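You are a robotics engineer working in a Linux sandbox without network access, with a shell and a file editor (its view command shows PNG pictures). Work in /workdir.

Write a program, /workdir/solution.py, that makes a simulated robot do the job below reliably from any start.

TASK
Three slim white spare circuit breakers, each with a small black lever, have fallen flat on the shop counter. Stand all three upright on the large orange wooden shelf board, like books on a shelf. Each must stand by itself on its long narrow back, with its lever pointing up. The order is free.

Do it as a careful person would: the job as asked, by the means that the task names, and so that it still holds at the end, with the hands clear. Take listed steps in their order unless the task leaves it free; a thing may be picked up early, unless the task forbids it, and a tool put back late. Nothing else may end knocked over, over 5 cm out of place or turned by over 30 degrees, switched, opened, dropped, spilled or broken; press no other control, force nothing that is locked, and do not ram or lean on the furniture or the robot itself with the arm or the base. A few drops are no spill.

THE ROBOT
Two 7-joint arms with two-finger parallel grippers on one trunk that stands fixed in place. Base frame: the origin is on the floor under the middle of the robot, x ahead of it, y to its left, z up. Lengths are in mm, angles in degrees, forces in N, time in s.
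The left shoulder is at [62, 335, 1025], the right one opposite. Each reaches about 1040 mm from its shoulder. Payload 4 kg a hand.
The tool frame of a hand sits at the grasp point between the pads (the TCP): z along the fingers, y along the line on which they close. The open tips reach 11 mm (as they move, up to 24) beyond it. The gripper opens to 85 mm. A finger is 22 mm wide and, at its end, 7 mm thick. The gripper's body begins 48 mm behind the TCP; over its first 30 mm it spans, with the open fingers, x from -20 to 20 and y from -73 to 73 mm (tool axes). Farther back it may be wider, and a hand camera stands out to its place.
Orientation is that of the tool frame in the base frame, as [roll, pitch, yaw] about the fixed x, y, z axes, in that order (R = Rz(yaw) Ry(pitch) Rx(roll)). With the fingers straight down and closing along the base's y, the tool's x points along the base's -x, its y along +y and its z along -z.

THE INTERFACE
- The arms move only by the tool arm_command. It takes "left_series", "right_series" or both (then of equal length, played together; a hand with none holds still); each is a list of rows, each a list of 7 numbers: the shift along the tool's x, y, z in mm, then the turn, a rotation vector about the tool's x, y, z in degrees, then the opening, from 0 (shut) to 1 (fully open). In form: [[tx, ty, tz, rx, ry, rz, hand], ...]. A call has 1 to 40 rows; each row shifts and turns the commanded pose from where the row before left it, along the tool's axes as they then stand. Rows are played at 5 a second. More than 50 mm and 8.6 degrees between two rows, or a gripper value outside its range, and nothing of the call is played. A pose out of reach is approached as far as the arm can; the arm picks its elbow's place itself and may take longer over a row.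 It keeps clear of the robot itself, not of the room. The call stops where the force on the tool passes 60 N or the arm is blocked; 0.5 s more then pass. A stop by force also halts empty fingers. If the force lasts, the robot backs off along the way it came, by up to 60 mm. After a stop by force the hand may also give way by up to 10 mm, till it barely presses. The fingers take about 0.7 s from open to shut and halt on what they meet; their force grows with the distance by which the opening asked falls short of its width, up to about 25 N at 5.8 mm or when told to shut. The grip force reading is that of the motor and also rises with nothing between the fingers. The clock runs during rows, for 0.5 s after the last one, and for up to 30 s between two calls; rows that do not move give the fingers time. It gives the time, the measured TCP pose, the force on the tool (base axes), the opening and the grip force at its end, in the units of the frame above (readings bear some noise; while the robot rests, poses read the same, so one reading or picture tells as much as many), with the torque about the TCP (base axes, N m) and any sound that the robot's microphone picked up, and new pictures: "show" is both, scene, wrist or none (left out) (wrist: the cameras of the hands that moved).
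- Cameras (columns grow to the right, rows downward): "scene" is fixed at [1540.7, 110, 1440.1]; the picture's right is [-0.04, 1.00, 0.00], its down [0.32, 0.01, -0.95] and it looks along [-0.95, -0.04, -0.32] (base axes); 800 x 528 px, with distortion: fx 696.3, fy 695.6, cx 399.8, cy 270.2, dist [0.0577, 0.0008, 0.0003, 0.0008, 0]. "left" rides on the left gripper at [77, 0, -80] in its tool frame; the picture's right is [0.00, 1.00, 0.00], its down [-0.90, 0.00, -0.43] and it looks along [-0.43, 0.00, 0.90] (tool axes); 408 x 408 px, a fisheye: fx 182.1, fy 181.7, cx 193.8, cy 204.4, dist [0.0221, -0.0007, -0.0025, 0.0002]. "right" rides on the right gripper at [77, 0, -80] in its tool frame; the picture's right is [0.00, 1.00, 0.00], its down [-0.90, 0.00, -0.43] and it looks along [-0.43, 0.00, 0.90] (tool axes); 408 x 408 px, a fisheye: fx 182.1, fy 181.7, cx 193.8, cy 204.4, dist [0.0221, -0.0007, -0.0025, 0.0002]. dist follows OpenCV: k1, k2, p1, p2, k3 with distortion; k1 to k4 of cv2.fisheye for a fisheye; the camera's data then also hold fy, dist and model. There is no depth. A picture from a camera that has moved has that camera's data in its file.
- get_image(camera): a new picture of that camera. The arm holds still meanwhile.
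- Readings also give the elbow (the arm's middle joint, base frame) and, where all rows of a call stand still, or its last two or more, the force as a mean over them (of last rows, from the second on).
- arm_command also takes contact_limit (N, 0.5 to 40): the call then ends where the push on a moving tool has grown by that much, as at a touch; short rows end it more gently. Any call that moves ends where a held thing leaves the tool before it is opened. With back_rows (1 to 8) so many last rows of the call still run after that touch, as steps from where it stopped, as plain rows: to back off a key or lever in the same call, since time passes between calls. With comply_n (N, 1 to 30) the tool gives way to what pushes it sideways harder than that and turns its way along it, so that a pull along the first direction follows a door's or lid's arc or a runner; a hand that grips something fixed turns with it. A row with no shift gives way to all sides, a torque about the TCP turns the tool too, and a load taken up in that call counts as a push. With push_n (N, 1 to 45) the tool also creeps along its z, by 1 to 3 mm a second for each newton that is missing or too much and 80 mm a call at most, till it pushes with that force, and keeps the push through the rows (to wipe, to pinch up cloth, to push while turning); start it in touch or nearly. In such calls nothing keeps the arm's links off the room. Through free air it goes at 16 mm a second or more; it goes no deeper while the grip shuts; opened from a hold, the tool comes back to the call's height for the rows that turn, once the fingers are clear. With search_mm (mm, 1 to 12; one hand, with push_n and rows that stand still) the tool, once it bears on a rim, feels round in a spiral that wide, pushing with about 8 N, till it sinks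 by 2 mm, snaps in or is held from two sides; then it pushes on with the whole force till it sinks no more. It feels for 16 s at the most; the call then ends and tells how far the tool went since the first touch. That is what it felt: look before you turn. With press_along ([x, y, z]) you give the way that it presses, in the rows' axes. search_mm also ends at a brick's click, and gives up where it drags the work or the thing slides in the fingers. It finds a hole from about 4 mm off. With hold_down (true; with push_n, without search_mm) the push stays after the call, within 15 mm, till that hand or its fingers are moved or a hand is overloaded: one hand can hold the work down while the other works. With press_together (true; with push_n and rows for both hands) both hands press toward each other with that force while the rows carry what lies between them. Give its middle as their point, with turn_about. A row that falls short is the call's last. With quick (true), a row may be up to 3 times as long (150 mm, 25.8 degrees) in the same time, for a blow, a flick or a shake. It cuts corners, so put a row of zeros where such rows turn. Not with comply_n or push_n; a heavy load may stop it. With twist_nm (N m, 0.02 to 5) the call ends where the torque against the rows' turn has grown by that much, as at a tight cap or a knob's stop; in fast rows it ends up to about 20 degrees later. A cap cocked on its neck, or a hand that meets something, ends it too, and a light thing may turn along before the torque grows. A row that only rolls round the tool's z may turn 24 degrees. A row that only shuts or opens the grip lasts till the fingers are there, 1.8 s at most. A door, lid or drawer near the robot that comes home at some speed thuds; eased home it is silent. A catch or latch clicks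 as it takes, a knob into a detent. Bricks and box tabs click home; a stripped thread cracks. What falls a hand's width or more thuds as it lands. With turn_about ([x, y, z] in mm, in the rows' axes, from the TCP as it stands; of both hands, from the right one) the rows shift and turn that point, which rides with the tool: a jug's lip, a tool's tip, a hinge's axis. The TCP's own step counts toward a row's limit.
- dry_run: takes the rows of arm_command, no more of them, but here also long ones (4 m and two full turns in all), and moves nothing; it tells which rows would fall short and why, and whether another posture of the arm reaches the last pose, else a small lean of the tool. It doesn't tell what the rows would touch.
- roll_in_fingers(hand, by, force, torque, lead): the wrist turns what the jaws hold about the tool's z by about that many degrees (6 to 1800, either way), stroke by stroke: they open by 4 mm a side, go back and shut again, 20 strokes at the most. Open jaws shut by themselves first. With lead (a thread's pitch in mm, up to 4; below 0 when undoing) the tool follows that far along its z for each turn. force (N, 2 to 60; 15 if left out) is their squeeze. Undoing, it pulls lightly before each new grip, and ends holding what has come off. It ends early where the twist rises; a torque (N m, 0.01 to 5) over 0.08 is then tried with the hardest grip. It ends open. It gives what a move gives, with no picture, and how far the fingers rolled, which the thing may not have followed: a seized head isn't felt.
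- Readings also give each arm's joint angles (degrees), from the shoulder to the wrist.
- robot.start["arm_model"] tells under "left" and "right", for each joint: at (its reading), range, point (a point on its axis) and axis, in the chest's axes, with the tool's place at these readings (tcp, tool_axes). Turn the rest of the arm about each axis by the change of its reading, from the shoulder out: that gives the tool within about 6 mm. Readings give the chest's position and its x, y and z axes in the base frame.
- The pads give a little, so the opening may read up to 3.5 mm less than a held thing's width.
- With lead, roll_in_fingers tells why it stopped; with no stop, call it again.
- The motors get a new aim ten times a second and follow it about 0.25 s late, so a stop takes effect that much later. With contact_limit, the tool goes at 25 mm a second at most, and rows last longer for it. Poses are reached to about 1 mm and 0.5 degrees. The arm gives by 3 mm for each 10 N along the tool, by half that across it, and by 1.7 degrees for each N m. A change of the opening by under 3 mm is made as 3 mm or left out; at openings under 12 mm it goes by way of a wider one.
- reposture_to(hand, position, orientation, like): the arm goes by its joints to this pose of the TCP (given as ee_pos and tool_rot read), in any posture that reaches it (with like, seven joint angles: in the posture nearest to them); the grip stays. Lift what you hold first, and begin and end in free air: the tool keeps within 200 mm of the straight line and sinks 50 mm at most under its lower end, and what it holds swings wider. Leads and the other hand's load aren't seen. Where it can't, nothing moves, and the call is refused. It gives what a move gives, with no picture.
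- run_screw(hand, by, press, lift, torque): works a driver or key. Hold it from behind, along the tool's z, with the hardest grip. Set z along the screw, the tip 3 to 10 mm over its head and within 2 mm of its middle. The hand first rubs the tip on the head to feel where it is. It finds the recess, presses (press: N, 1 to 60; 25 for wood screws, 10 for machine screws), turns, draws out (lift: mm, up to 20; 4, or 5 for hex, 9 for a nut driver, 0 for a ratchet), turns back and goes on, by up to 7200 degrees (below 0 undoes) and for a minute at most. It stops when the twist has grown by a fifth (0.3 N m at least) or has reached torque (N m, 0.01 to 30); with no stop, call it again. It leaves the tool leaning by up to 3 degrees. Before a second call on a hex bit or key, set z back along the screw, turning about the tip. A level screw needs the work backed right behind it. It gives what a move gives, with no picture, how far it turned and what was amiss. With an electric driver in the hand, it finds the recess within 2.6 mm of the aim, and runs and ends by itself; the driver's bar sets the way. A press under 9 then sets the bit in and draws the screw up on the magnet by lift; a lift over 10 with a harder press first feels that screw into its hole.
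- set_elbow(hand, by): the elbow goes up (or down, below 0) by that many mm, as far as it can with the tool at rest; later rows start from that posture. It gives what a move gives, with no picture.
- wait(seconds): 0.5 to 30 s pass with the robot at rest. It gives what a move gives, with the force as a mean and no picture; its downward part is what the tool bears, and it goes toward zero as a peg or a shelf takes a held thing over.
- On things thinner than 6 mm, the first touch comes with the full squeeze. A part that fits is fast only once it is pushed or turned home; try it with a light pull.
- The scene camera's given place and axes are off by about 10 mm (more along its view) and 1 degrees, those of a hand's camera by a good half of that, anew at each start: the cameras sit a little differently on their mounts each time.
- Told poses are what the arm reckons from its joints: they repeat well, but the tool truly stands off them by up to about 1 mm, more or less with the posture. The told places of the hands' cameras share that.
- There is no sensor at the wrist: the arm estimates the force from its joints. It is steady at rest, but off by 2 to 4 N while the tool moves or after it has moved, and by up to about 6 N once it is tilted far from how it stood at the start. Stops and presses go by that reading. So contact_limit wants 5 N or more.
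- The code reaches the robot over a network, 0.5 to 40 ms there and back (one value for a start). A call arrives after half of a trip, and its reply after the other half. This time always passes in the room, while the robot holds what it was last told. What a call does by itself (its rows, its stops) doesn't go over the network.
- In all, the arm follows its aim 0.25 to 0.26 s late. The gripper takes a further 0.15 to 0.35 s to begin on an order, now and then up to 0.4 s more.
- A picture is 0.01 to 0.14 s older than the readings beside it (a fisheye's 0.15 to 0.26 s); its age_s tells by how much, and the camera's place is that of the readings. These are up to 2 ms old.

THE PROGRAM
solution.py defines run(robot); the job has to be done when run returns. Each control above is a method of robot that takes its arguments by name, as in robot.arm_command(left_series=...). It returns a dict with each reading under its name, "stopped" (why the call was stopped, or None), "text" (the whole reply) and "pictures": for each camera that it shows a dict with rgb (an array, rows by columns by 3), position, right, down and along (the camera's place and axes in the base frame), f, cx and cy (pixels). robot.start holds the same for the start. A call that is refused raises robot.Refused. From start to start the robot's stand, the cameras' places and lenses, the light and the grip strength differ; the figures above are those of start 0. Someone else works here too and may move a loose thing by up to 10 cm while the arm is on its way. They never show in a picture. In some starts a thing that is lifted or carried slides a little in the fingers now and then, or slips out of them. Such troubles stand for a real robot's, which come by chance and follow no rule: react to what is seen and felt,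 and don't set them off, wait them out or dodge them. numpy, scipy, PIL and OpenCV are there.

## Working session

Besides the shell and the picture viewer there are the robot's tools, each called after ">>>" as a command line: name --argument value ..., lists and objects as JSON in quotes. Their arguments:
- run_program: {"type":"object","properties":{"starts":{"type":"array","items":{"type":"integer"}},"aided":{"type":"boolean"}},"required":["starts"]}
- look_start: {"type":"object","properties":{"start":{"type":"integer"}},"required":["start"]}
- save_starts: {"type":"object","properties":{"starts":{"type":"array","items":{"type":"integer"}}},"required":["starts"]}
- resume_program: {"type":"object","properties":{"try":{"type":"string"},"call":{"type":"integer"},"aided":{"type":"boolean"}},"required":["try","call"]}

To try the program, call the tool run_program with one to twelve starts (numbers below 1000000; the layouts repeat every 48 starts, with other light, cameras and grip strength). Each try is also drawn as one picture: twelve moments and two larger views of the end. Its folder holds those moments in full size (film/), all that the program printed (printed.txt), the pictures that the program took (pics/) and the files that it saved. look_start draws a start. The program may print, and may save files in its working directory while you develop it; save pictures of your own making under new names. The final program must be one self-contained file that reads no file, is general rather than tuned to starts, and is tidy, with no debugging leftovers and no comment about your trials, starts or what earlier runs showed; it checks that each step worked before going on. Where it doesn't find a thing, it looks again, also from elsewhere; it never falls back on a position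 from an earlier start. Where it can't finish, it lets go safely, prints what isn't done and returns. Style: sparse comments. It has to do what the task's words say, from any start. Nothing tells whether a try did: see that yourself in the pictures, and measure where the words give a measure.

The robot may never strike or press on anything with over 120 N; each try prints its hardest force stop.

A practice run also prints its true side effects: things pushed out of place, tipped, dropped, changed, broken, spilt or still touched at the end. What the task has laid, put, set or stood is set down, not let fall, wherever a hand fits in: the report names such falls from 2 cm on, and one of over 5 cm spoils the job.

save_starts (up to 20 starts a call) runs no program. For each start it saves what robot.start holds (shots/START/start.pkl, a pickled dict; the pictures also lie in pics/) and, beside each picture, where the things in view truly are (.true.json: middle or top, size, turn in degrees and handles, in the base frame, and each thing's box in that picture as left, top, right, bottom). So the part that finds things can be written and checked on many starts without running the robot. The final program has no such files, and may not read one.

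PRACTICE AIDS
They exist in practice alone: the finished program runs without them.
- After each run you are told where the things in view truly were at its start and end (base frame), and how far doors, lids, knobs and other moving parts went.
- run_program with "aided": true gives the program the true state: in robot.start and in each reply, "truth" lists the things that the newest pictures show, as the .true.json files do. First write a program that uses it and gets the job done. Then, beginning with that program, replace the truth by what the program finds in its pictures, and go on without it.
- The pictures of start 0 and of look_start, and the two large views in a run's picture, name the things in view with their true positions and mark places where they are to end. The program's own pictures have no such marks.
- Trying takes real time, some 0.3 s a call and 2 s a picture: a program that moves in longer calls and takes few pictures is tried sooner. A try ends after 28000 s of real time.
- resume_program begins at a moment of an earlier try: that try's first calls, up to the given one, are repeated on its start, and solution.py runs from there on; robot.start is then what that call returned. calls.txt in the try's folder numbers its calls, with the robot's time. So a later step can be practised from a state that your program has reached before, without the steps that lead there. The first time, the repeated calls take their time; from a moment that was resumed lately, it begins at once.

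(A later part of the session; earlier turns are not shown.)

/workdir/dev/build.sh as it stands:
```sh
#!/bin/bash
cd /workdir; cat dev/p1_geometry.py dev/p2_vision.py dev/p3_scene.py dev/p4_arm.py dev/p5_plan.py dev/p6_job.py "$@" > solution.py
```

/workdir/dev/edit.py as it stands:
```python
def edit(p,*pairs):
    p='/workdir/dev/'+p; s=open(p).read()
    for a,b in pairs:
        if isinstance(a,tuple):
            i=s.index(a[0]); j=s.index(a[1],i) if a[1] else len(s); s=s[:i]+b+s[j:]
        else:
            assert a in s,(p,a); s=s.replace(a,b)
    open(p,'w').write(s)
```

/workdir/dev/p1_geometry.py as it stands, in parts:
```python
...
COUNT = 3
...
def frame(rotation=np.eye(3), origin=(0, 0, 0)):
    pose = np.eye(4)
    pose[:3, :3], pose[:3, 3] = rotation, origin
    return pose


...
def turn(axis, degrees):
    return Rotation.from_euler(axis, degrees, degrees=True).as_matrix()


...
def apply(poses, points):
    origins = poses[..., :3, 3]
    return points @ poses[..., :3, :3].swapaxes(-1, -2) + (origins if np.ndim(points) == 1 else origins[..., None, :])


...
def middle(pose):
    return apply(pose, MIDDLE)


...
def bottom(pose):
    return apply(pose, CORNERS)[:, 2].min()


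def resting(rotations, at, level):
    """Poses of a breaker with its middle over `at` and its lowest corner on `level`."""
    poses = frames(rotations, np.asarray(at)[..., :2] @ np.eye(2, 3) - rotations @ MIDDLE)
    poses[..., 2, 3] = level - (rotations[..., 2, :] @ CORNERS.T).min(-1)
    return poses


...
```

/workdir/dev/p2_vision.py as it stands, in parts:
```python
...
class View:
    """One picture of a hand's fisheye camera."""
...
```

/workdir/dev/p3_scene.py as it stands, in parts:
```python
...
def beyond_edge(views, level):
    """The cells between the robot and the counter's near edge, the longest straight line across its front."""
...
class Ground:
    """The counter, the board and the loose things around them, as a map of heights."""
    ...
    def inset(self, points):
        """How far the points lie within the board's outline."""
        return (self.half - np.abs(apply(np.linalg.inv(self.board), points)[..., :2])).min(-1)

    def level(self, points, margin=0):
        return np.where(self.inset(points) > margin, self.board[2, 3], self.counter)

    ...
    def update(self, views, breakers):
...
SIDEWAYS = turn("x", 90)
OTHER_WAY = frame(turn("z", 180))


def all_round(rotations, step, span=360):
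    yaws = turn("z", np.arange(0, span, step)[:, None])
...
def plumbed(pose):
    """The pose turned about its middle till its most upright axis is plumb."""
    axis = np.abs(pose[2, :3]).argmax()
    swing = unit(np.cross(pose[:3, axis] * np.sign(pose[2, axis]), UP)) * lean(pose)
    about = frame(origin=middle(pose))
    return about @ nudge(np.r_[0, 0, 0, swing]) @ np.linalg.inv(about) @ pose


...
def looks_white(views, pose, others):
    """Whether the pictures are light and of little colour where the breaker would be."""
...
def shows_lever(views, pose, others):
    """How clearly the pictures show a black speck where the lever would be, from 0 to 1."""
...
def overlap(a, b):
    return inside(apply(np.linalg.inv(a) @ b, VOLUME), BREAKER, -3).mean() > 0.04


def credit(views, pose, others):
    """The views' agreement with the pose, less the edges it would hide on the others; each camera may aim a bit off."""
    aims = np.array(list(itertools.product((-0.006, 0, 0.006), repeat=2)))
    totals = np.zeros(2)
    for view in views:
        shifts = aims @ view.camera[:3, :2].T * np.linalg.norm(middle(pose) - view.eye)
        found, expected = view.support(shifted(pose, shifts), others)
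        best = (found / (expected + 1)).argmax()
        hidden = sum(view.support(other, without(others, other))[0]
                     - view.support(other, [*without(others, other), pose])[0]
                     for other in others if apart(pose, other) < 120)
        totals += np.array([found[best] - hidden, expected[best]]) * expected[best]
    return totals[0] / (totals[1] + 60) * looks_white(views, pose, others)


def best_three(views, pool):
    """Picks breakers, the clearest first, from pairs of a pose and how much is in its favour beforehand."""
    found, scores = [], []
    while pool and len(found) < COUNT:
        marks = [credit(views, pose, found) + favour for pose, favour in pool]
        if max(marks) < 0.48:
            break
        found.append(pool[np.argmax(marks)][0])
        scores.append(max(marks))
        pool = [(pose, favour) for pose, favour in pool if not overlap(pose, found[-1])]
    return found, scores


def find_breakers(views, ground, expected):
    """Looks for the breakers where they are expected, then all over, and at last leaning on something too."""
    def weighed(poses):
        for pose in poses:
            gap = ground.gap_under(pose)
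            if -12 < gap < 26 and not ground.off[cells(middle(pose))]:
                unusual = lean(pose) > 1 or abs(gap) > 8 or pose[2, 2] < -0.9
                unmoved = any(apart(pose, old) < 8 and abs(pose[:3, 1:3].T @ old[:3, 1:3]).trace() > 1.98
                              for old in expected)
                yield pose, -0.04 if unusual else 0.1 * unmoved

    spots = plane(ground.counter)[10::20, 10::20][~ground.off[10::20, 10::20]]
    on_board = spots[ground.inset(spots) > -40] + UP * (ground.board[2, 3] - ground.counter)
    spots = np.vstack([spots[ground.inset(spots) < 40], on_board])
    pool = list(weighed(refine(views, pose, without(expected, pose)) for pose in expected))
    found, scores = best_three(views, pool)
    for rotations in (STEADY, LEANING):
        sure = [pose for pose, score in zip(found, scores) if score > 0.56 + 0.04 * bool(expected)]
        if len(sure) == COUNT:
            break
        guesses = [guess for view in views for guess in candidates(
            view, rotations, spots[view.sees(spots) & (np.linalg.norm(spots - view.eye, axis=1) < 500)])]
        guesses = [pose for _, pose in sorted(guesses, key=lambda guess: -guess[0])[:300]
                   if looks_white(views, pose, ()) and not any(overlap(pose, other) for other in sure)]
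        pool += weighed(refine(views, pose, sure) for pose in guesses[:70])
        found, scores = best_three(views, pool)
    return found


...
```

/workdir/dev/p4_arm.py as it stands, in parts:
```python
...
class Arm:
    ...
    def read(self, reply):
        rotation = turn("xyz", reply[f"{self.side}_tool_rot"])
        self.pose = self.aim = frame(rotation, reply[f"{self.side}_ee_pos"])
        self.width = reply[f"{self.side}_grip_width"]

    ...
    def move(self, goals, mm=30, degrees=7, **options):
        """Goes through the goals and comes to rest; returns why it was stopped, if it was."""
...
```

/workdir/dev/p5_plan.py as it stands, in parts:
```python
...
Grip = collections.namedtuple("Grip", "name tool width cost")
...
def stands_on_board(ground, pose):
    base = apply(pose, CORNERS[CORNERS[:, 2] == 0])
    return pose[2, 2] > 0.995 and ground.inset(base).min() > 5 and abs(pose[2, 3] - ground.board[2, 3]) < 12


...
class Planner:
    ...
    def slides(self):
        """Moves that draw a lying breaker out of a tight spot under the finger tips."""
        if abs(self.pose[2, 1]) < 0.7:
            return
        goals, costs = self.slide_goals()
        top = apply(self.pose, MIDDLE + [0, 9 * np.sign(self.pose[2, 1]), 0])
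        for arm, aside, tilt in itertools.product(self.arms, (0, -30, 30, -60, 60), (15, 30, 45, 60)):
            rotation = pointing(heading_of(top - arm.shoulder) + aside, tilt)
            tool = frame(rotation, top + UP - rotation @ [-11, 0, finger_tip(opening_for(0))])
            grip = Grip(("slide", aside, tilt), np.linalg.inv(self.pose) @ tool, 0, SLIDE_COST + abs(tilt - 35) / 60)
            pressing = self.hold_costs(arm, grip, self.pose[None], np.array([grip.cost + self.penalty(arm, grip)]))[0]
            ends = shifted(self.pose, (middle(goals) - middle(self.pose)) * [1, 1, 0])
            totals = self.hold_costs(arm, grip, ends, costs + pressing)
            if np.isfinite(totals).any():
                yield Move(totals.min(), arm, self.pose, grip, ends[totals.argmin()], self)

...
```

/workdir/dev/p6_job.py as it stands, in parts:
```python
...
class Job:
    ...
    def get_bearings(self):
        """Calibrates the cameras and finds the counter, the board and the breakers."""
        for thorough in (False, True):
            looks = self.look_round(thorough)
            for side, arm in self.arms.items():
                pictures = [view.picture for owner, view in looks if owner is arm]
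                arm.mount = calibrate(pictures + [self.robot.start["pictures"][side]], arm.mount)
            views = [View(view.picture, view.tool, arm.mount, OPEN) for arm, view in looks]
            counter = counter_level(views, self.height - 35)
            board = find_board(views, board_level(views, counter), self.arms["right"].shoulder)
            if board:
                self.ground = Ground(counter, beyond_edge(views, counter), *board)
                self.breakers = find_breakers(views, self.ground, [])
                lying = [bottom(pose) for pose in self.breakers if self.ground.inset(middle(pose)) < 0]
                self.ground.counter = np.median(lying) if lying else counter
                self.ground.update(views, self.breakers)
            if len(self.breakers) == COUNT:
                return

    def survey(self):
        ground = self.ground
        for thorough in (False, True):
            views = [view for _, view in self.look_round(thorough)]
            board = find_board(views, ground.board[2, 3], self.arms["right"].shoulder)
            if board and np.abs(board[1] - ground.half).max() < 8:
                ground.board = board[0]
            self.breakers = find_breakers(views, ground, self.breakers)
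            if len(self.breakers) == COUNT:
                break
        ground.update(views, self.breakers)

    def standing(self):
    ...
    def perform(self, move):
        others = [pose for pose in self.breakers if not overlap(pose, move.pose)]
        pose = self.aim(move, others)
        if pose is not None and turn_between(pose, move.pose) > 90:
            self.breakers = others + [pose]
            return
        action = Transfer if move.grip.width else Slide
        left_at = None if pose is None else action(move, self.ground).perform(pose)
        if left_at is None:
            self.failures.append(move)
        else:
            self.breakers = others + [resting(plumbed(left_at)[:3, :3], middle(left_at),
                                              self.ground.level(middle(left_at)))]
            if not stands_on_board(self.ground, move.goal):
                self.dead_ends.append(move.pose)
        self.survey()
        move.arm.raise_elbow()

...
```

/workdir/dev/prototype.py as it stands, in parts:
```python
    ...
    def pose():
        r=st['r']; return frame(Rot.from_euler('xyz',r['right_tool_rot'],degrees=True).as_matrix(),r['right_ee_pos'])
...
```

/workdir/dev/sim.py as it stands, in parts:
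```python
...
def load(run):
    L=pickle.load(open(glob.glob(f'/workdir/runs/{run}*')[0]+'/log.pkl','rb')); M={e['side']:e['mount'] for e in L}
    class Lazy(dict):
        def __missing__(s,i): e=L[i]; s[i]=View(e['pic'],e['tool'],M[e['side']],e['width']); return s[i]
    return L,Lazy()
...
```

```bash
cd /workdir && cat > /tmp/e.py <<'EOF'
exec(open('/workdir/dev/edit.py').read())
edit('p5_plan.py',('Grip(("slide", aside, tilt), ','Grip("slide", '))
edit('p3_scene.py',
('''    return totals[0] / (totals[1] + 60) * looks_white(views, pose, others)
''','''    return (totals[0] / (totals[1] + 400) + 0.15 * shows_lever(views, pose, others)) * looks_white(views, pose, others)
'''),
('if max(marks) < 0.48:','if max(marks) < LIKELY:'),
('''OTHER_WAY = frame(turn("z", 180))
''','''OTHER_WAY = frame(turn("z", 180))
# Scores from which a breaker is accepted, needs no further looks, and needs no search for a better pose.
LIKELY, CLEAR, CERTAIN = 0.43, 0.53, 0.62
'''),
('if score > 0.56 + 0.04 * bool(expected)]','if score > CERTAIN + 0.05 * bool(expected)]'),
('''        found, scores = best_three(views, pool)
    return found
''','''        found, scores = best_three(views, pool)
    return found, len(found) == COUNT and min(scores) > CLEAR
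'''),
('''    """Looks for the breakers where they are expected, then all over, and at last leaning on something too."""
''','''    """Looks for the breakers where they are expected, then all over, and at last leaning on something too.

    Returns their poses and whether all of them show clearly.
    """
'''))
edit('p6_job.py',
('''            if board:
                self.ground = Ground(counter, beyond_edge(views, counter), *board)
                self.breakers = find_breakers(views, self.ground, [])
                lying = [bottom(pose) for pose in self.breakers if self.ground.inset(middle(pose)) < 0]
                self.ground.counter = np.median(lying) if lying else counter
                self.ground.update(views, self.breakers)
            if len(self.breakers) == COUNT:
                return
''','''            if board is None:
                continue
            self.ground = Ground(counter, beyond_edge(views, counter), *board)
            self.breakers, clear = find_breakers(views, self.ground, [])
            lying = [bottom(pose) for pose in self.breakers if self.ground.inset(middle(pose)) < 0]
            self.ground.counter = np.median(lying) if lying else counter
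            self.ground.update(views, self.breakers)
            if clear:
                return
'''),
('''            self.breakers = find_breakers(views, ground, self.breakers)
            if len(self.breakers) == COUNT:
                break
        ground.update(views, self.breakers)
''','''            found, clear = find_breakers(views, ground, self.breakers)
            if clear:
                break
        self.breakers = found
        ground.update(views, found)
'''),
(('        if left_at is None:\n','        self.survey()\n        move.arm'),'''        if left_at is None or action is Slide:
            self.failures.append(move)
        elif not stands_on_board(self.ground, move.goal):
            self.dead_ends.append(move.pose)
        if left_at is not None:
            at = middle(left_at)
            self.breakers = others + [resting(plumbed(left_at)[:3, :3], at, self.ground.level(at))]
'''))
EOF
python /tmp/e.py && dev/build.sh && cat > dev/t26.py <<'EOF'
exec(open('dev/sim.py').read())
cv2.setNumThreads(1)
files=sorted(glob.glob('dev/set*.pkl')); cases=[c for f in files for c in pickle.load(open(f,'rb'))][int(sys.argv[1])::2]
b3=best_three; S=[]
def best_three(views,pool):
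    f,s=b3(views,pool); S.append((s,len(pool),pool)); return f,s
for c in cases:
    V=[View(p,t,m,85) for p,t,m in c['views']]; G=Ground(c['ground'][0],beyond_edge(V,c['ground'][0]),*c['ground'][1:])
    cen=lambda P: apply(P,np.array([0,0,36.])); t=c['truth']; S.clear()
    E=[p for p in c['found'] if np.linalg.norm(cen(p)-t['centre'])>20][:2]
    t0=time.time(); F,clear=find_breakers(V,G,E); dt=time.time()-t0
    err=[min(np.linalg.norm(cen(p)-a['centre']) for a in c['all']) for p in F]
    far=[credit(V,p,F)+fav for p,fav in S[-1][2] if not any(overlap(p,f) for f in F)]
    print(c['name'][4:],len(V),'t%d z%d'%(t['tilt'],t['centre'][2]),np.round(S[-1][0],2),'stages',len(S),'err',np.round(err),'4th %.2f'%max(far,default=0),clear,'%.0fs'%dt,flush=True)
EOF
export OMP_NUM_THREADS=1 OPENBLAS_NUM_THREADS=1; (python dev/t26.py 0 > /tmp/a0 & python dev/t26.py 1 > /tmp/a1; wait) 2>&1 | tail -5; sort /tmp/a0 /tmp/a1
```

```text
Still running in the background as job /tmp/bash_jobs.1000/e68891b5c006 (pid 3627).
```

```bash
cd /workdir && for i in $(seq 1 55); do [ -f /tmp/bash_jobs.1000/e68891b5c006/rc ] && break; sleep 10; done; cat /tmp/bash_jobs.1000/e68891b5c006/rc /tmp/bash_jobs.1000/e68891b5c006/stderr; sort /tmp/a0 /tmp/a1
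```

```text
0
start13#23 3 t0 z1128 [0.85 0.8  0.66] stages 3 err [3. 1. 1.] 4th 0.42 True 42s
start13#7 3 t90 z1069 [0.86 0.85 0.71] stages 2 err [1. 1. 3.] 4th 0.39 True 7s
start14#35 3 t0 z1096 [0.81 0.77 0.59] stages 3 err [2. 2. 2.] 4th 0.44 True 41s
start15#21 3 t89 z1070 [0.87 0.76 0.73] stages 2 err [2. 1. 2.] 4th 0.45 True 7s
start16#31 3 t90 z1069 [0.87 0.77 0.72] stages 2 err [1. 1. 1.] 4th 0.44 True 6s
start16#43 3 t57 z1087 [0.87 0.77 0.71] stages 2 err [1. 1. 3.] 4th 0.47 True 7s
start16#47 3 t90 z1069 [0.87 0.76 0.72] stages 2 err [1. 1. 2.] 4th 0.39 True 6s
start16#51 3 t96 z1073 [0.85 0.77 0.69] stages 2 err [1. 1. 2.] 4th 0.41 True 6s
start17#3 3 t90 z1069 [0.85 0.82 0.78] stages 2 err [1. 1. 1.] 4th 0.44 True 7s
start18#31 3 t0 z1128 [0.83 0.79 0.7 ] stages 2 err [1. 2. 2.] 4th 0.43 True 7s
start22#29 3 t90 z1069 [0.85 0.82 0.76] stages 2 err [3. 2. 2.] 4th 0.49 True 7s
start25#13 3 t0 z1128 [0.8  0.8  0.75] stages 2 err [2. 2. 4.] 4th 0.39 True 7s
start28#23 3 t0 z1128 [0.81 0.79 0.64] stages 3 err [3. 2. 2.] 4th 0.43 True 38s
start29#29 3 t0 z1128 [0.82 0.79 0.78] stages 2 err [2. 1. 3.] 4th 0.41 True 7s
start31#13 3 t0 z1128 [0.82 0.8  0.78] stages 2 err [1. 1. 3.] 4th 0.42 True 7s
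start33#173 7 t90 z1069 [0.82 0.79 0.69] stages 3 err [1. 2. 1.] 4th 0.42 True 85s
start33#19 3 t0 z1096 [0.87 0.8  0.66] stages 3 err [1. 1. 2.] 4th 0.43 True 39s
start33#219 7 t0 z1128 [0.89 0.82 0.69] stages 3 err [2. 1. 1.] 4th 0.45 True 85s
start33#30 7 t33 z1112 [0.9  0.84 0.68] stages 3 err [1. 1. 1.] 4th 0.42 True 86s
start34#112 7 t90 z1069 [0.92 0.71 0.49] stages 3 err [3. 2. 4.] 4th 0.44 False 95s
start34#123 7 t90 z1069 [0.92 0.69 0.5 ] stages 3 err [3. 2. 4.] 4th 0.40 False 94s
start34#145 7 t90 z1069 [0.92 0.6  0.45] stages 3 err [ 3.  3. 11.] 4th 0.42 False 96s
start34#18 7 t90 z1100 [0.85 0.83 0.57] stages 3 err [1. 2. 3.] 4th 0.43 True 95s
start34#51 7 t90 z1069 [0.8  0.66 0.58] stages 3 err [2. 2. 3.] 4th 0.42 True 94s
start34#79 7 t0 z1096 [0.91 0.76 0.5 ] stages 3 err [3. 2. 4.] 4th 0.44 False 93s
start34#79 7 t0 z1128 [0.81 0.76 0.5 ] stages 3 err [3. 2. 4.] 4th 0.44 False 94s
start35#25 3 t90 z1069 [0.86 0.7  0.6 ] stages 3 err [2. 4. 1.] 4th 0.47 True 40s
start35#45 3 t90 z1069 [0.87 0.72 0.69] stages 2 err [2. 1. 1.] 4th 0.44 True 7s
start35#49 3 t90 z1069 [0.87 0.75 0.68] stages 2 err [2. 1. 0.] 4th 0.44 True 7s
start35#57 3 t59 z1086 [0.89 0.71 0.7 ] stages 2 err [2. 7. 1.] 4th 0.45 True 7s
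start35#81 3 t90 z1069 [0.87 0.78 0.56] stages 3 err [2. 2. 1.] 4th 0.45 True 39s
start36#31 3 t0 z1128 [0.79 0.75 0.69] stages 2 err [2. 4. 3.] 4th 0.42 True 7s
start37#21 3 t90 z1069 [0.87 0.81 0.61] stages 3 err [2. 1. 2.] 4th 0.44 True 41s
start37#3 3 t90 z1069 [0.83 0.8  0.76] stages 2 err [2. 2. 4.] 4th 0.45 True 7s
start39#25 3 t90 z1069 [0.83 0.77 0.66] stages 3 err [4. 2. 2.] 4th 0.42 True 41s
start39#37 3 t90 z1069 [0.84 0.77 0.65] stages 3 err [3. 2. 2.] 4th 0.43 True 41s
start39#41 3 t90 z1069 [0.83 0.8  0.75] stages 2 err [4. 3. 2.] 4th 0.39 True 7s
start39#45 3 t90 z1101 [0.82 0.76 0.74] stages 2 err [4. 3. 3.] 4th 0.40 True 7s
start39#49 3 t90 z1101 [0.84 0.76 0.73] stages 2 err [3. 2. 2.] 4th 0.43 True 7s
start39#53 3 t90 z1101 [0.84 0.77 0.71] stages 2 err [4. 2. 2.] 4th 0.39 True 7s
start39#7 3 t90 z1069 [0.84 0.83 0.68] stages 2 err [5. 3. 3.] 4th 0.42 True 7s
```

```bash
cd /workdir && cat /tmp/bash_jobs.1000/e68891b5c006/stdout | tail -50; ls; wc -l solution.py dev/p*.py
```

```text
start13#23 3 t0 z1128 [0.85 0.8  0.66] stages 3 err [3. 1. 1.] 4th 0.42 True 42s
start13#7 3 t90 z1069 [0.86 0.85 0.71] stages 2 err [1. 1. 3.] 4th 0.39 True 7s
start14#35 3 t0 z1096 [0.81 0.77 0.59] stages 3 err [2. 2. 2.] 4th 0.44 True 41s
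start15#21 3 t89 z1070 [0.87 0.76 0.73] stages 2 err [2. 1. 2.] 4th 0.45 True 7s
start16#31 3 t90 z1069 [0.87 0.77 0.72] stages 2 err [1. 1. 1.] 4th 0.44 True 6s
start16#43 3 t57 z1087 [0.87 0.77 0.71] stages 2 err [1. 1. 3.] 4th 0.47 True 7s
start16#47 3 t90 z1069 [0.87 0.76 0.72] stages 2 err [1. 1. 2.] 4th 0.39 True 6s
start16#51 3 t96 z1073 [0.85 0.77 0.69] stages 2 err [1. 1. 2.] 4th 0.41 True 6s
start17#3 3 t90 z1069 [0.85 0.82 0.78] stages 2 err [1. 1. 1.] 4th 0.44 True 7s
start18#31 3 t0 z1128 [0.83 0.79 0.7 ] stages 2 err [1. 2. 2.] 4th 0.43 True 7s
start22#29 3 t90 z1069 [0.85 0.82 0.76] stages 2 err [3. 2. 2.] 4th 0.49 True 7s
start25#13 3 t0 z1128 [0.8  0.8  0.75] stages 2 err [2. 2. 4.] 4th 0.39 True 7s
start28#23 3 t0 z1128 [0.81 0.79 0.64] stages 3 err [3. 2. 2.] 4th 0.43 True 38s
start29#29 3 t0 z1128 [0.82 0.79 0.78] stages 2 err [2. 1. 3.] 4th 0.41 True 7s
start31#13 3 t0 z1128 [0.82 0.8  0.78] stages 2 err [1. 1. 3.] 4th 0.42 True 7s
start33#173 7 t90 z1069 [0.82 0.79 0.69] stages 3 err [1. 2. 1.] 4th 0.42 True 85s
start33#19 3 t0 z1096 [0.87 0.8  0.66] stages 3 err [1. 1. 2.] 4th 0.43 True 39s
start33#219 7 t0 z1128 [0.89 0.82 0.69] stages 3 err [2. 1. 1.] 4th 0.45 True 85s
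start33#30 7 t33 z1112 [0.9  0.84 0.68] stages 3 err [1. 1. 1.] 4th 0.42 True 86s
start34#112 7 t90 z1069 [0.92 0.71 0.49] stages 3 err [3. 2. 4.] 4th 0.44 False 95s
start34#123 7 t90 z1069 [0.92 0.69 0.5 ] stages 3 err [3. 2. 4.] 4th 0.40 False 94s
start34#145 7 t90 z1069 [0.92 0.6  0.45] stages 3 err [ 3.  3. 11.] 4th 0.42 False 96s
start34#18 7 t90 z1100 [0.85 0.83 0.57] stages 3 err [1. 2. 3.] 4th 0.43 True 95s
start34#51 7 t90 z1069 [0.8  0.66 0.58] stages 3 err [2. 2. 3.] 4th 0.42 True 94s
start34#79 7 t0 z1096 [0.91 0.76 0.5 ] stages 3 err [3. 2. 4.] 4th 0.44 False 93s
start34#79 7 t0 z1128 [0.81 0.76 0.5 ] stages 3 err [3. 2. 4.] 4th 0.44 False 94s
start35#25 3 t90 z1069 [0.86 0.7  0.6 ] stages 3 err [2. 4. 1.] 4th 0.47 True 40s
start35#45 3 t90 z1069 [0.87 0.72 0.69] stages 2 err [2. 1. 1.] 4th 0.44 True 7s
start35#49 3 t90 z1069 [0.87 0.75 0.68] stages 2 err [2. 1. 0.] 4th 0.44 True 7s
start35#57 3 t59 z1086 [0.89 0.71 0.7 ] stages 2 err [2. 7. 1.] 4th 0.45 True 7s
start35#81 3 t90 z1069 [0.87 0.78 0.56] stages 3 err [2. 2. 1.] 4th 0.45 True 39s
start36#31 3 t0 z1128 [0.79 0.75 0.69] stages 2 err [2. 4. 3.] 4th 0.42 True 7s
start37#21 3 t90 z1069 [0.87 0.81 0.61] stages 3 err [2. 1. 2.] 4th 0.44 True 41s
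start37#3 3 t90 z1069 [0.83 0.8  0.76] stages 2 err [2. 2. 4.] 4th 0.45 True 7s
start39#25 3 t90 z1069 [0.83 0.77 0.66] stages 3 err [4. 2. 2.] 4th 0.42 True 41s
start39#37 3 t90 z1069 [0.84 0.77 0.65] stages 3 err [3. 2. 2.] 4th 0.43 True 41s
start39#41 3 t90 z1069 [0.83 0.8  0.75] stages 2 err [4. 3. 2.] 4th 0.39 True 7s
start39#45 3 t90 z1101 [0.82 0.76 0.74] stages 2 err [4. 3. 3.] 4th 0.40 True 7s
start39#49 3 t90 z1101 [0.84 0.76 0.73] stages 2 err [3. 2. 2.] 4th 0.43 True 7s
start39#53 3 t90 z1101 [0.84 0.77 0.71] stages 2 err [4. 2. 2.] 4th 0.39 True 7s
start39#7 3 t90 z1069 [0.84 0.83 0.68] stages 2 err [5. 3. 3.] 4th 0.42 True 7s
dev
pics
runs
shots
solution.py
start0
view
  1317 solution.py
   143 dev/p1_geometry.py
   189 dev/p2_vision.py
   348 dev/p3_scene.py
   118 dev/p4_arm.py
   254 dev/p5_plan.py
   265 dev/p6_job.py
    92 dev/prototype.py
  2726 total
```

```bash
cd /workdir && cat dev/p1_geometry.py dev/p2_vision.py
```

```text
"""Stand three circuit breakers upright, side by side, on the shelf board.

Lengths are in mm, angles in degrees, poses are 4x4 matrices in the base frame.
"""
import collections
import contextlib
import functools
import itertools

import cv2
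import numpy as np
from scipy import ndimage
from scipy.spatial.transform import Rotation

UP = np.array([0.0, 0.0, 1.0])
COUNT = 3

# Breaker frame: origin in the middle of its back, x along it, y across it, z towards the lever.
BREAKER = np.array([[[-40, -9, 0], [40, 9, 45]],
                    [[-22, -9, 45], [22, 9, 65]],
                    [[-9.5, -5.5, 65], [-2.5, 5.5, 71]]], float)
MIDDLE = np.array([0.0, 0.0, 30.0])

OPEN = 85.0
DOWN = np.diag([1.0, -1.0, -1.0])


def frame(rotation=np.eye(3), origin=(0, 0, 0)):
    pose = np.eye(4)
    pose[:3, :3], pose[:3, 3] = rotation, origin
    return pose


def frames(rotations, origins):
    poses = np.zeros(np.broadcast_shapes(np.shape(rotations)[:-2], np.shape(origins)[:-1]) + (4, 4))
    poses[..., :3, :3], poses[..., :3, 3], poses[..., 3, 3] = rotations, origins, 1
    return poses


def turn(axis, degrees):
    return Rotation.from_euler(axis, degrees, degrees=True).as_matrix()


def shifted(pose, by):
    return frames(pose[..., :3, :3], pose[..., :3, 3] + by)


def apply(poses, points):
    origins = poses[..., :3, 3]
    return points @ poses[..., :3, :3].swapaxes(-1, -2) + (origins if np.ndim(points) == 1 else origins[..., None, :])


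def nudge(vector):
    return frame(Rotation.from_rotvec(vector[3:], degrees=True).as_matrix(), vector[:3])


def unit(vectors):
    return vectors / (np.linalg.norm(vectors, axis=-1, keepdims=True) + 1e-12)


def without(poses, *unwanted):
    return [pose for pose in poses if not any(pose is other for other in unwanted)]


def turn_between(a, b):
    return np.degrees(Rotation.from_matrix(a[:3, :3].T @ b[:3, :3]).magnitude())


def middle(pose):
    return apply(pose, MIDDLE)


def apart(a, b):
    return np.linalg.norm(middle(a) - middle(b), axis=-1)


def corners(boxes):
    return np.array([corner for box in boxes for corner in itertools.product(*np.transpose(box))])


def surface(boxes, step):
    """Points all over the faces of the boxes."""
    points = []
    for low, high in boxes:
        ticks = [np.linspace(a, b, int(np.ceil((b - a) / step)) + 1) for a, b in zip(low, high)]
        grid = np.stack(np.meshgrid(*ticks), -1).reshape(-1, 3)
        points.append(grid[((grid == low) | (grid == high)).any(1)])
    return np.vstack(points)


def inside(points, boxes, margin=0.0):
    points = points[..., None, :]
    return ((points > boxes[:, 0] - margin) & (points < boxes[:, 1] + margin)).all(-1).any(-1)


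def entry(eye, rays, boxes):
    """How many ray lengths from the eye each ray first meets one of the boxes."""
    rays = np.where(np.abs(rays) < 1e-9, 1e-9, rays)
    first = np.inf
    for low, high in boxes:
        a, b = (low - eye) / rays, (high - eye) / rays
        enter, leave = np.minimum(a, b).max(-1), np.maximum(a, b).min(-1)
        first = np.where((enter < leave) & (leave > 0), np.minimum(first, enter), first)
    return first


CORNERS = corners(BREAKER)


def bottom(pose):
    return apply(pose, CORNERS)[:, 2].min()


def resting(rotations, at, level):
    """Poses of a breaker with its middle over `at` and its lowest corner on `level`."""
    poses = frames(rotations, np.asarray(at)[..., :2] @ np.eye(2, 3) - rotations @ MIDDLE)
    poses[..., 2, 3] = level - (rotations[..., 2, :] @ CORNERS.T).min(-1)
    return poses


def finger_tip(opening):
    """How far the finger tips reach beyond the TCP; the fingers swing on links."""
    return 11 + 0.95 * (np.sqrt(57.2 ** 2 - (opening / 2 - 4.9) ** 2) - 43.1)


def finger_boxes(opening):
    half, tip = opening / 2, finger_tip(opening)
    one = np.array([[[-11, half, tip - 38], [11, half + 7, tip]],
                    [[-9, half + 7, tip - 40], [9, half + 14, tip - 6]],
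                    [[-20, half, tip - 56], [20, half + 31, tip - 37]],
                    [[-20, half / 2 + 3, -85], [20, half + 31, tip - 56]]])
    other = one.copy()
    other[:, :, 1] = -one[:, ::-1, 1]
    return np.vstack([one, other, [[[-20, -30, -85], [20, 30, -50]]]])


@functools.cache
def hand_points(opening):
    wrist = [[[-46, -34, -260], [46, 34, -82]], [[-34, -46, -260], [34, 46, -82]]]
    cameras = [[[45, -16, -112], [93, 16, -72]], [[35, -45, -152], [90, 45, -125]]]
    return np.vstack([surface(finger_boxes(opening), 11), surface(np.array(wrist + cameras, float), 24)])


def breaker_edges():
    """Samples on the breaker's edges: point, the normals of both faces there, and whether it is white."""
    samples = []
    for part, (low, high) in enumerate(BREAKER):
        for axis in range(3):
            i, j = [k for k in range(3) if k != axis]
            count = max(2, int((high[axis] - low[axis]) / 4.4))
            for si, sj, t in itertools.product((-1, 1), (-1, 1), (np.arange(count) + 0.5) / count):
                a, b = si * np.eye(3)[i], sj * np.eye(3)[j]
                point = (low + high) / 2 + (a + b) * ((high - low) / 2 - 0.2)
                point[axis] = low[axis] + t * (high[axis] - low[axis])
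                if not inside(point, np.delete(BREAKER, part, 0), 0.5):
                    samples.append((point, a, b, part < 2))
    return [np.array(column) for column in zip(*samples)]


def finger_edges():
    """Samples on the open fingers: point, edge direction and the way to the brighter side."""
    x, y, z = np.eye(3)
    samples = []
    for side in (-1, 1):
        samples += [([-10.2, 42.6 * side, t], z, -x) for t in np.linspace(-22, 4, 8)]
        samples += [([t, 42.6 * side, 9.3], x, z) for t in np.linspace(-8, 7, 5)]
        samples += [([11, t * side, 7.1], y, z) for t in (43.5, 45, 46.5)]
        for hole, t in itertools.product(([17.1, 31.0, -58.0], [17.1, 25.2, -64.9]), np.arange(6) * np.pi / 3):
            out = y * np.cos(t) + z * np.sin(t)
            samples.append((np.multiply(hole, [1, side, 1]) + 0.95 * out, np.cross(x, out), out))
    return [np.array(column, float) for column in zip(*samples)]


EDGE_POINTS, EDGE_A, EDGE_B, EDGE_WHITE = breaker_edges()
CORE = BREAKER + [[0.6], [-0.6]]


def lookup(image, pixels):
    pixels = np.asarray(pixels, np.float32)
    maps = pixels.reshape(-1, pixels.shape[-2], 2)
    return cv2.remap(image, maps, None, cv2.INTER_LINEAR).reshape(pixels.shape[:-1] + image.shape[2:])


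def edge_match(direction, normal, outline=True):
    """How well the picture's slope suits an edge; an outline should be brighter on the side of its normal."""
    along = (direction * normal).sum(-1)
    across = np.abs(direction[..., 0] * normal[..., 1] - direction[..., 1] * normal[..., 0])
    return np.maximum(along, -along * np.where(outline, 0.6, 1)) - across


class View:
    """One picture of a hand's fisheye camera."""

    def __init__(self, picture, tool, mount, opening):
        self.picture, self.tool = picture, tool
        self.camera = tool @ mount
        self.eye = self.camera[:3, 3]
        self.focal, self.centre = np.array([picture["f"], picture["fy"]]), np.array([picture["cx"], picture["cy"]])
        self.rgb = picture["rgb"].astype(np.float32)
        # Without red, white stands out against the orange board as well.
        grey = cv2.GaussianBlur(self.rgb[..., 1:].mean(2), (0, 0), 0.8)
        self.grey = grey / np.percentile(grey[60:260, 60:340], 75)
        self.slope = np.dstack(np.gradient(self.grey)[::-1]) / 0.012
        self.direction = self.slope / (np.linalg.norm(self.slope, axis=2, keepdims=True) + 1)
        self.specks = cv2.dilate(1 - self.grey / (cv2.GaussianBlur(self.grey, (0, 0), 3.5) + 0.01), np.ones((3, 3)))
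        self.depth = self.finger_depth(mount, opening)

    def bend(self, theta):
        return theta * np.polyval([*self.picture["dist"][::-1], 1], np.minimum(theta, 1.4) ** 2)

    def finger_depth(self, mount, opening):
        """How far each pixel sees before it meets the hand; nowhere beyond the lens's rim."""
        flat = (np.dstack(np.indices(self.grey.shape)[::-1]) - self.centre) / self.focal
        bent, thetas = np.linalg.norm(flat, axis=2), np.linspace(0, 1.4, 50)
        theta = np.interp(bent, self.bend(thetas), thetas)[..., None]
        rays = np.dstack([unit(flat) * np.sin(theta), np.cos(theta)]) @ mount[:3, :3].T
        depth = np.minimum(entry(mount[:3, 3], rays, finger_boxes(opening)), 9999) * (bent < 1.07)
        return cv2.erode(depth.astype(np.float32), np.ones((3, 3)))

    def project(self, points):
        local = (points - self.eye) @ self.camera[:3, :3]
        radius = np.hypot(local[..., 0], local[..., 1]) + 1e-9
        bent = self.bend(np.arctan2(radius, local[..., 2]))
        return local[..., :2] * (bent / radius)[..., None] * self.focal + self.centre

    def sees(self, points, others=()):
        columns, rows = np.moveaxis(np.clip(self.project(points) + 0.5, 0, len(self.depth) - 1).astype(int), -1, 0)
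        seen = np.linalg.norm(points - self.eye, axis=-1) < self.depth[rows, columns]
        for pose in others:
            rays = (points - self.eye) @ pose[:3, :3]
            seen &= entry(apply(np.linalg.inv(pose), self.eye), rays, BREAKER) > 0.995
        return seen

    def normals(self, points, along, brighter):
        """Pixels of edge samples, the picture's normals there towards the brighter side, and pixels per mm."""
        pixels = self.project(points)
        tangent = (self.project(points + 0.1 * along) - pixels) * 10
        normal = unit(tangent[..., ::-1] * [-1, 1])
        side = ((self.project(points + 0.1 * brighter) - pixels) * normal).sum(-1, keepdims=True)
        return pixels, normal * np.where(side < 0, -1, 1), np.linalg.norm(tangent, axis=-1)

    def outlines(self, poses, others=()):
        """For poses of a breaker: edge points, pixels, normals, weights (0 if unseen), and outline or crease."""
        to_world = poses[..., :3, :3].swapaxes(-1, -2)
        eye = (self.eye - poses[..., None, :3, 3]) @ poses[..., :3, :3]
        sight = unit(eye - EDGE_POINTS)
        see_a, see_b = (sight * EDGE_A).sum(-1) > 0.1, (sight * EDGE_B).sum(-1) > 0.1
        inward = np.where(see_a[..., None], -EDGE_B, -EDGE_A) * np.where(EDGE_WHITE, 1, -1)[:, None]
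        points = apply(poses, EDGE_POINTS)
        seen = (see_a | see_b) & (entry(eye, EDGE_POINTS - eye, CORE) > 0.995) & self.sees(points, others)
        pixels, normal, scale = self.normals(points, np.cross(EDGE_A, EDGE_B) @ to_world, inward @ to_world)
        outline = see_a != see_b
        return points, pixels, normal, seen * scale * np.where(outline, 1.0, 0.6 * EDGE_WHITE), outline

    def support(self, poses, others=()):
        """For poses of a breaker: how much of its edges the picture bears out, and how much it should show."""
        _, pixels, normal, weight, outline = self.outlines(poses, others)
        best = np.zeros(weight.shape)
        for step in (-0.7, 0, 0.7):
            best = np.maximum(best, edge_match(lookup(self.direction, pixels + step * normal), normal, outline))
        return np.array([(best * weight).sum(-1), weight.sum(-1)])

    def offsets(self, pixels, normal, outline, span):
        """How far along its normal the picture's edge lies from each sample, and how clear that edge is."""
        steps = np.arange(-span, span + 0.01, 0.2)
        slope = (lookup(self.slope, pixels[:, None] + steps[:, None] * normal[:, None]) * normal[:, None]).sum(-1)
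        slope = np.maximum(slope, -slope * np.where(outline, 0.3, 1)[:, None])
        peak = np.zeros(slope.shape, bool)
        peak[:, 1:-1] = (slope[:, 1:-1] >= slope[:, :-2]) & (slope[:, 1:-1] >= slope[:, 2:])
        strength = peak * slope / (slope + 2)
        pick = (strength * np.exp(-0.5 * (steps / span) ** 2)).argmax(1)
        return steps[pick], strength[np.arange(len(pick)), pick]


def fit(views, edges, pose, axes, sigma, spans):
    """Moves a model onto the edges in the views; sigma tells how freely it shifts along and turns about the axes."""
    change, back, sigma = np.zeros(6), np.linalg.inv(axes), np.maximum(sigma, 1e-4)
    for span in spans:
        moved = axes @ nudge(change) @ back
        probes = np.array([axes @ nudge(change + 0.05 * e) @ back @ np.linalg.inv(moved) for e in np.eye(6)])
        parts = []
        for view in views:
            columns = edges(view, moved @ pose)
            points, pixels, normal, weight, outline = [column[columns[3] > 0] for column in columns]
            if len(points) >= 8:
                miss, strength = view.offsets(pixels, normal, outline, span)
                jacobian = ((view.project(apply(probes, points)) - pixels) * normal).sum(-1).T / 0.05
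                parts.append((miss, strength * weight / weight.mean(), jacobian))
        if not parts:
            break
        miss, trust, jacobian = map(np.concatenate, zip(*parts))
        step = np.zeros(6)
        for _ in range(5):
            weight = 4 * trust / (1 + ((miss - jacobian @ step) / (0.2 + 0.2 * span)) ** 2)
            step = np.linalg.solve(jacobian.T @ (weight[:, None] * jacobian) + np.diag(sigma ** -2.0),
                                   jacobian.T @ (weight * miss) - change / sigma ** 2)
        change += step
    return axes @ nudge(change) @ back @ pose


def fit_breaker(views, pose, sigma, others=(), axes=None, spans=(4, 3, 2, 1.5)):
    axes = frame(origin=middle(pose)) if axes is None else axes
    return fit(views, lambda view, at: view.outlines(at, others), pose, axes, sigma, spans)


def agreement(views, poses, others=()):
    """How well the pictures bear out each pose of a breaker, from 0 to 1."""
    found, expected = sum(view.support(poses, others) for view in views)
    return found / (expected + 1)


def calibrate(pictures, told):
    """The camera's true pose in the tool frame, from the open fingers in its own pictures."""
    view = View(dict(pictures[0], rgb=np.mean([p["rgb"] for p in pictures], 0)), np.eye(4), told, OPEN)
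    points, along, brighter = finger_edges()
    every = np.ones(len(points))

    def edges(_, at):
        moved = apply(at, points)
        return (moved, *view.normals(moved, along, brighter)[:2], every, every > 0)

    def score(at):
        _, pixels, normal, _, _ = edges(view, at)
        return (lookup(view.direction, pixels) * normal).sum(-1).mean(-1)

    across = np.arange(-16.8, 17, 1.4)
    shifts = frames(np.eye(3), list(itertools.product(across, across, np.arange(-28, 28.1, 1.4))))
    fits = np.array([fit([view], edges, shift, told, [8, 8, 8, 0.8, 0.8, 0.8], (3, 3, 2, 2, 1.5, 1))
                     for shift in shifts[np.argsort(-score(shifts))[:8]]])
    return np.linalg.inv(fits[score(fits).argmax()]) @ told
```

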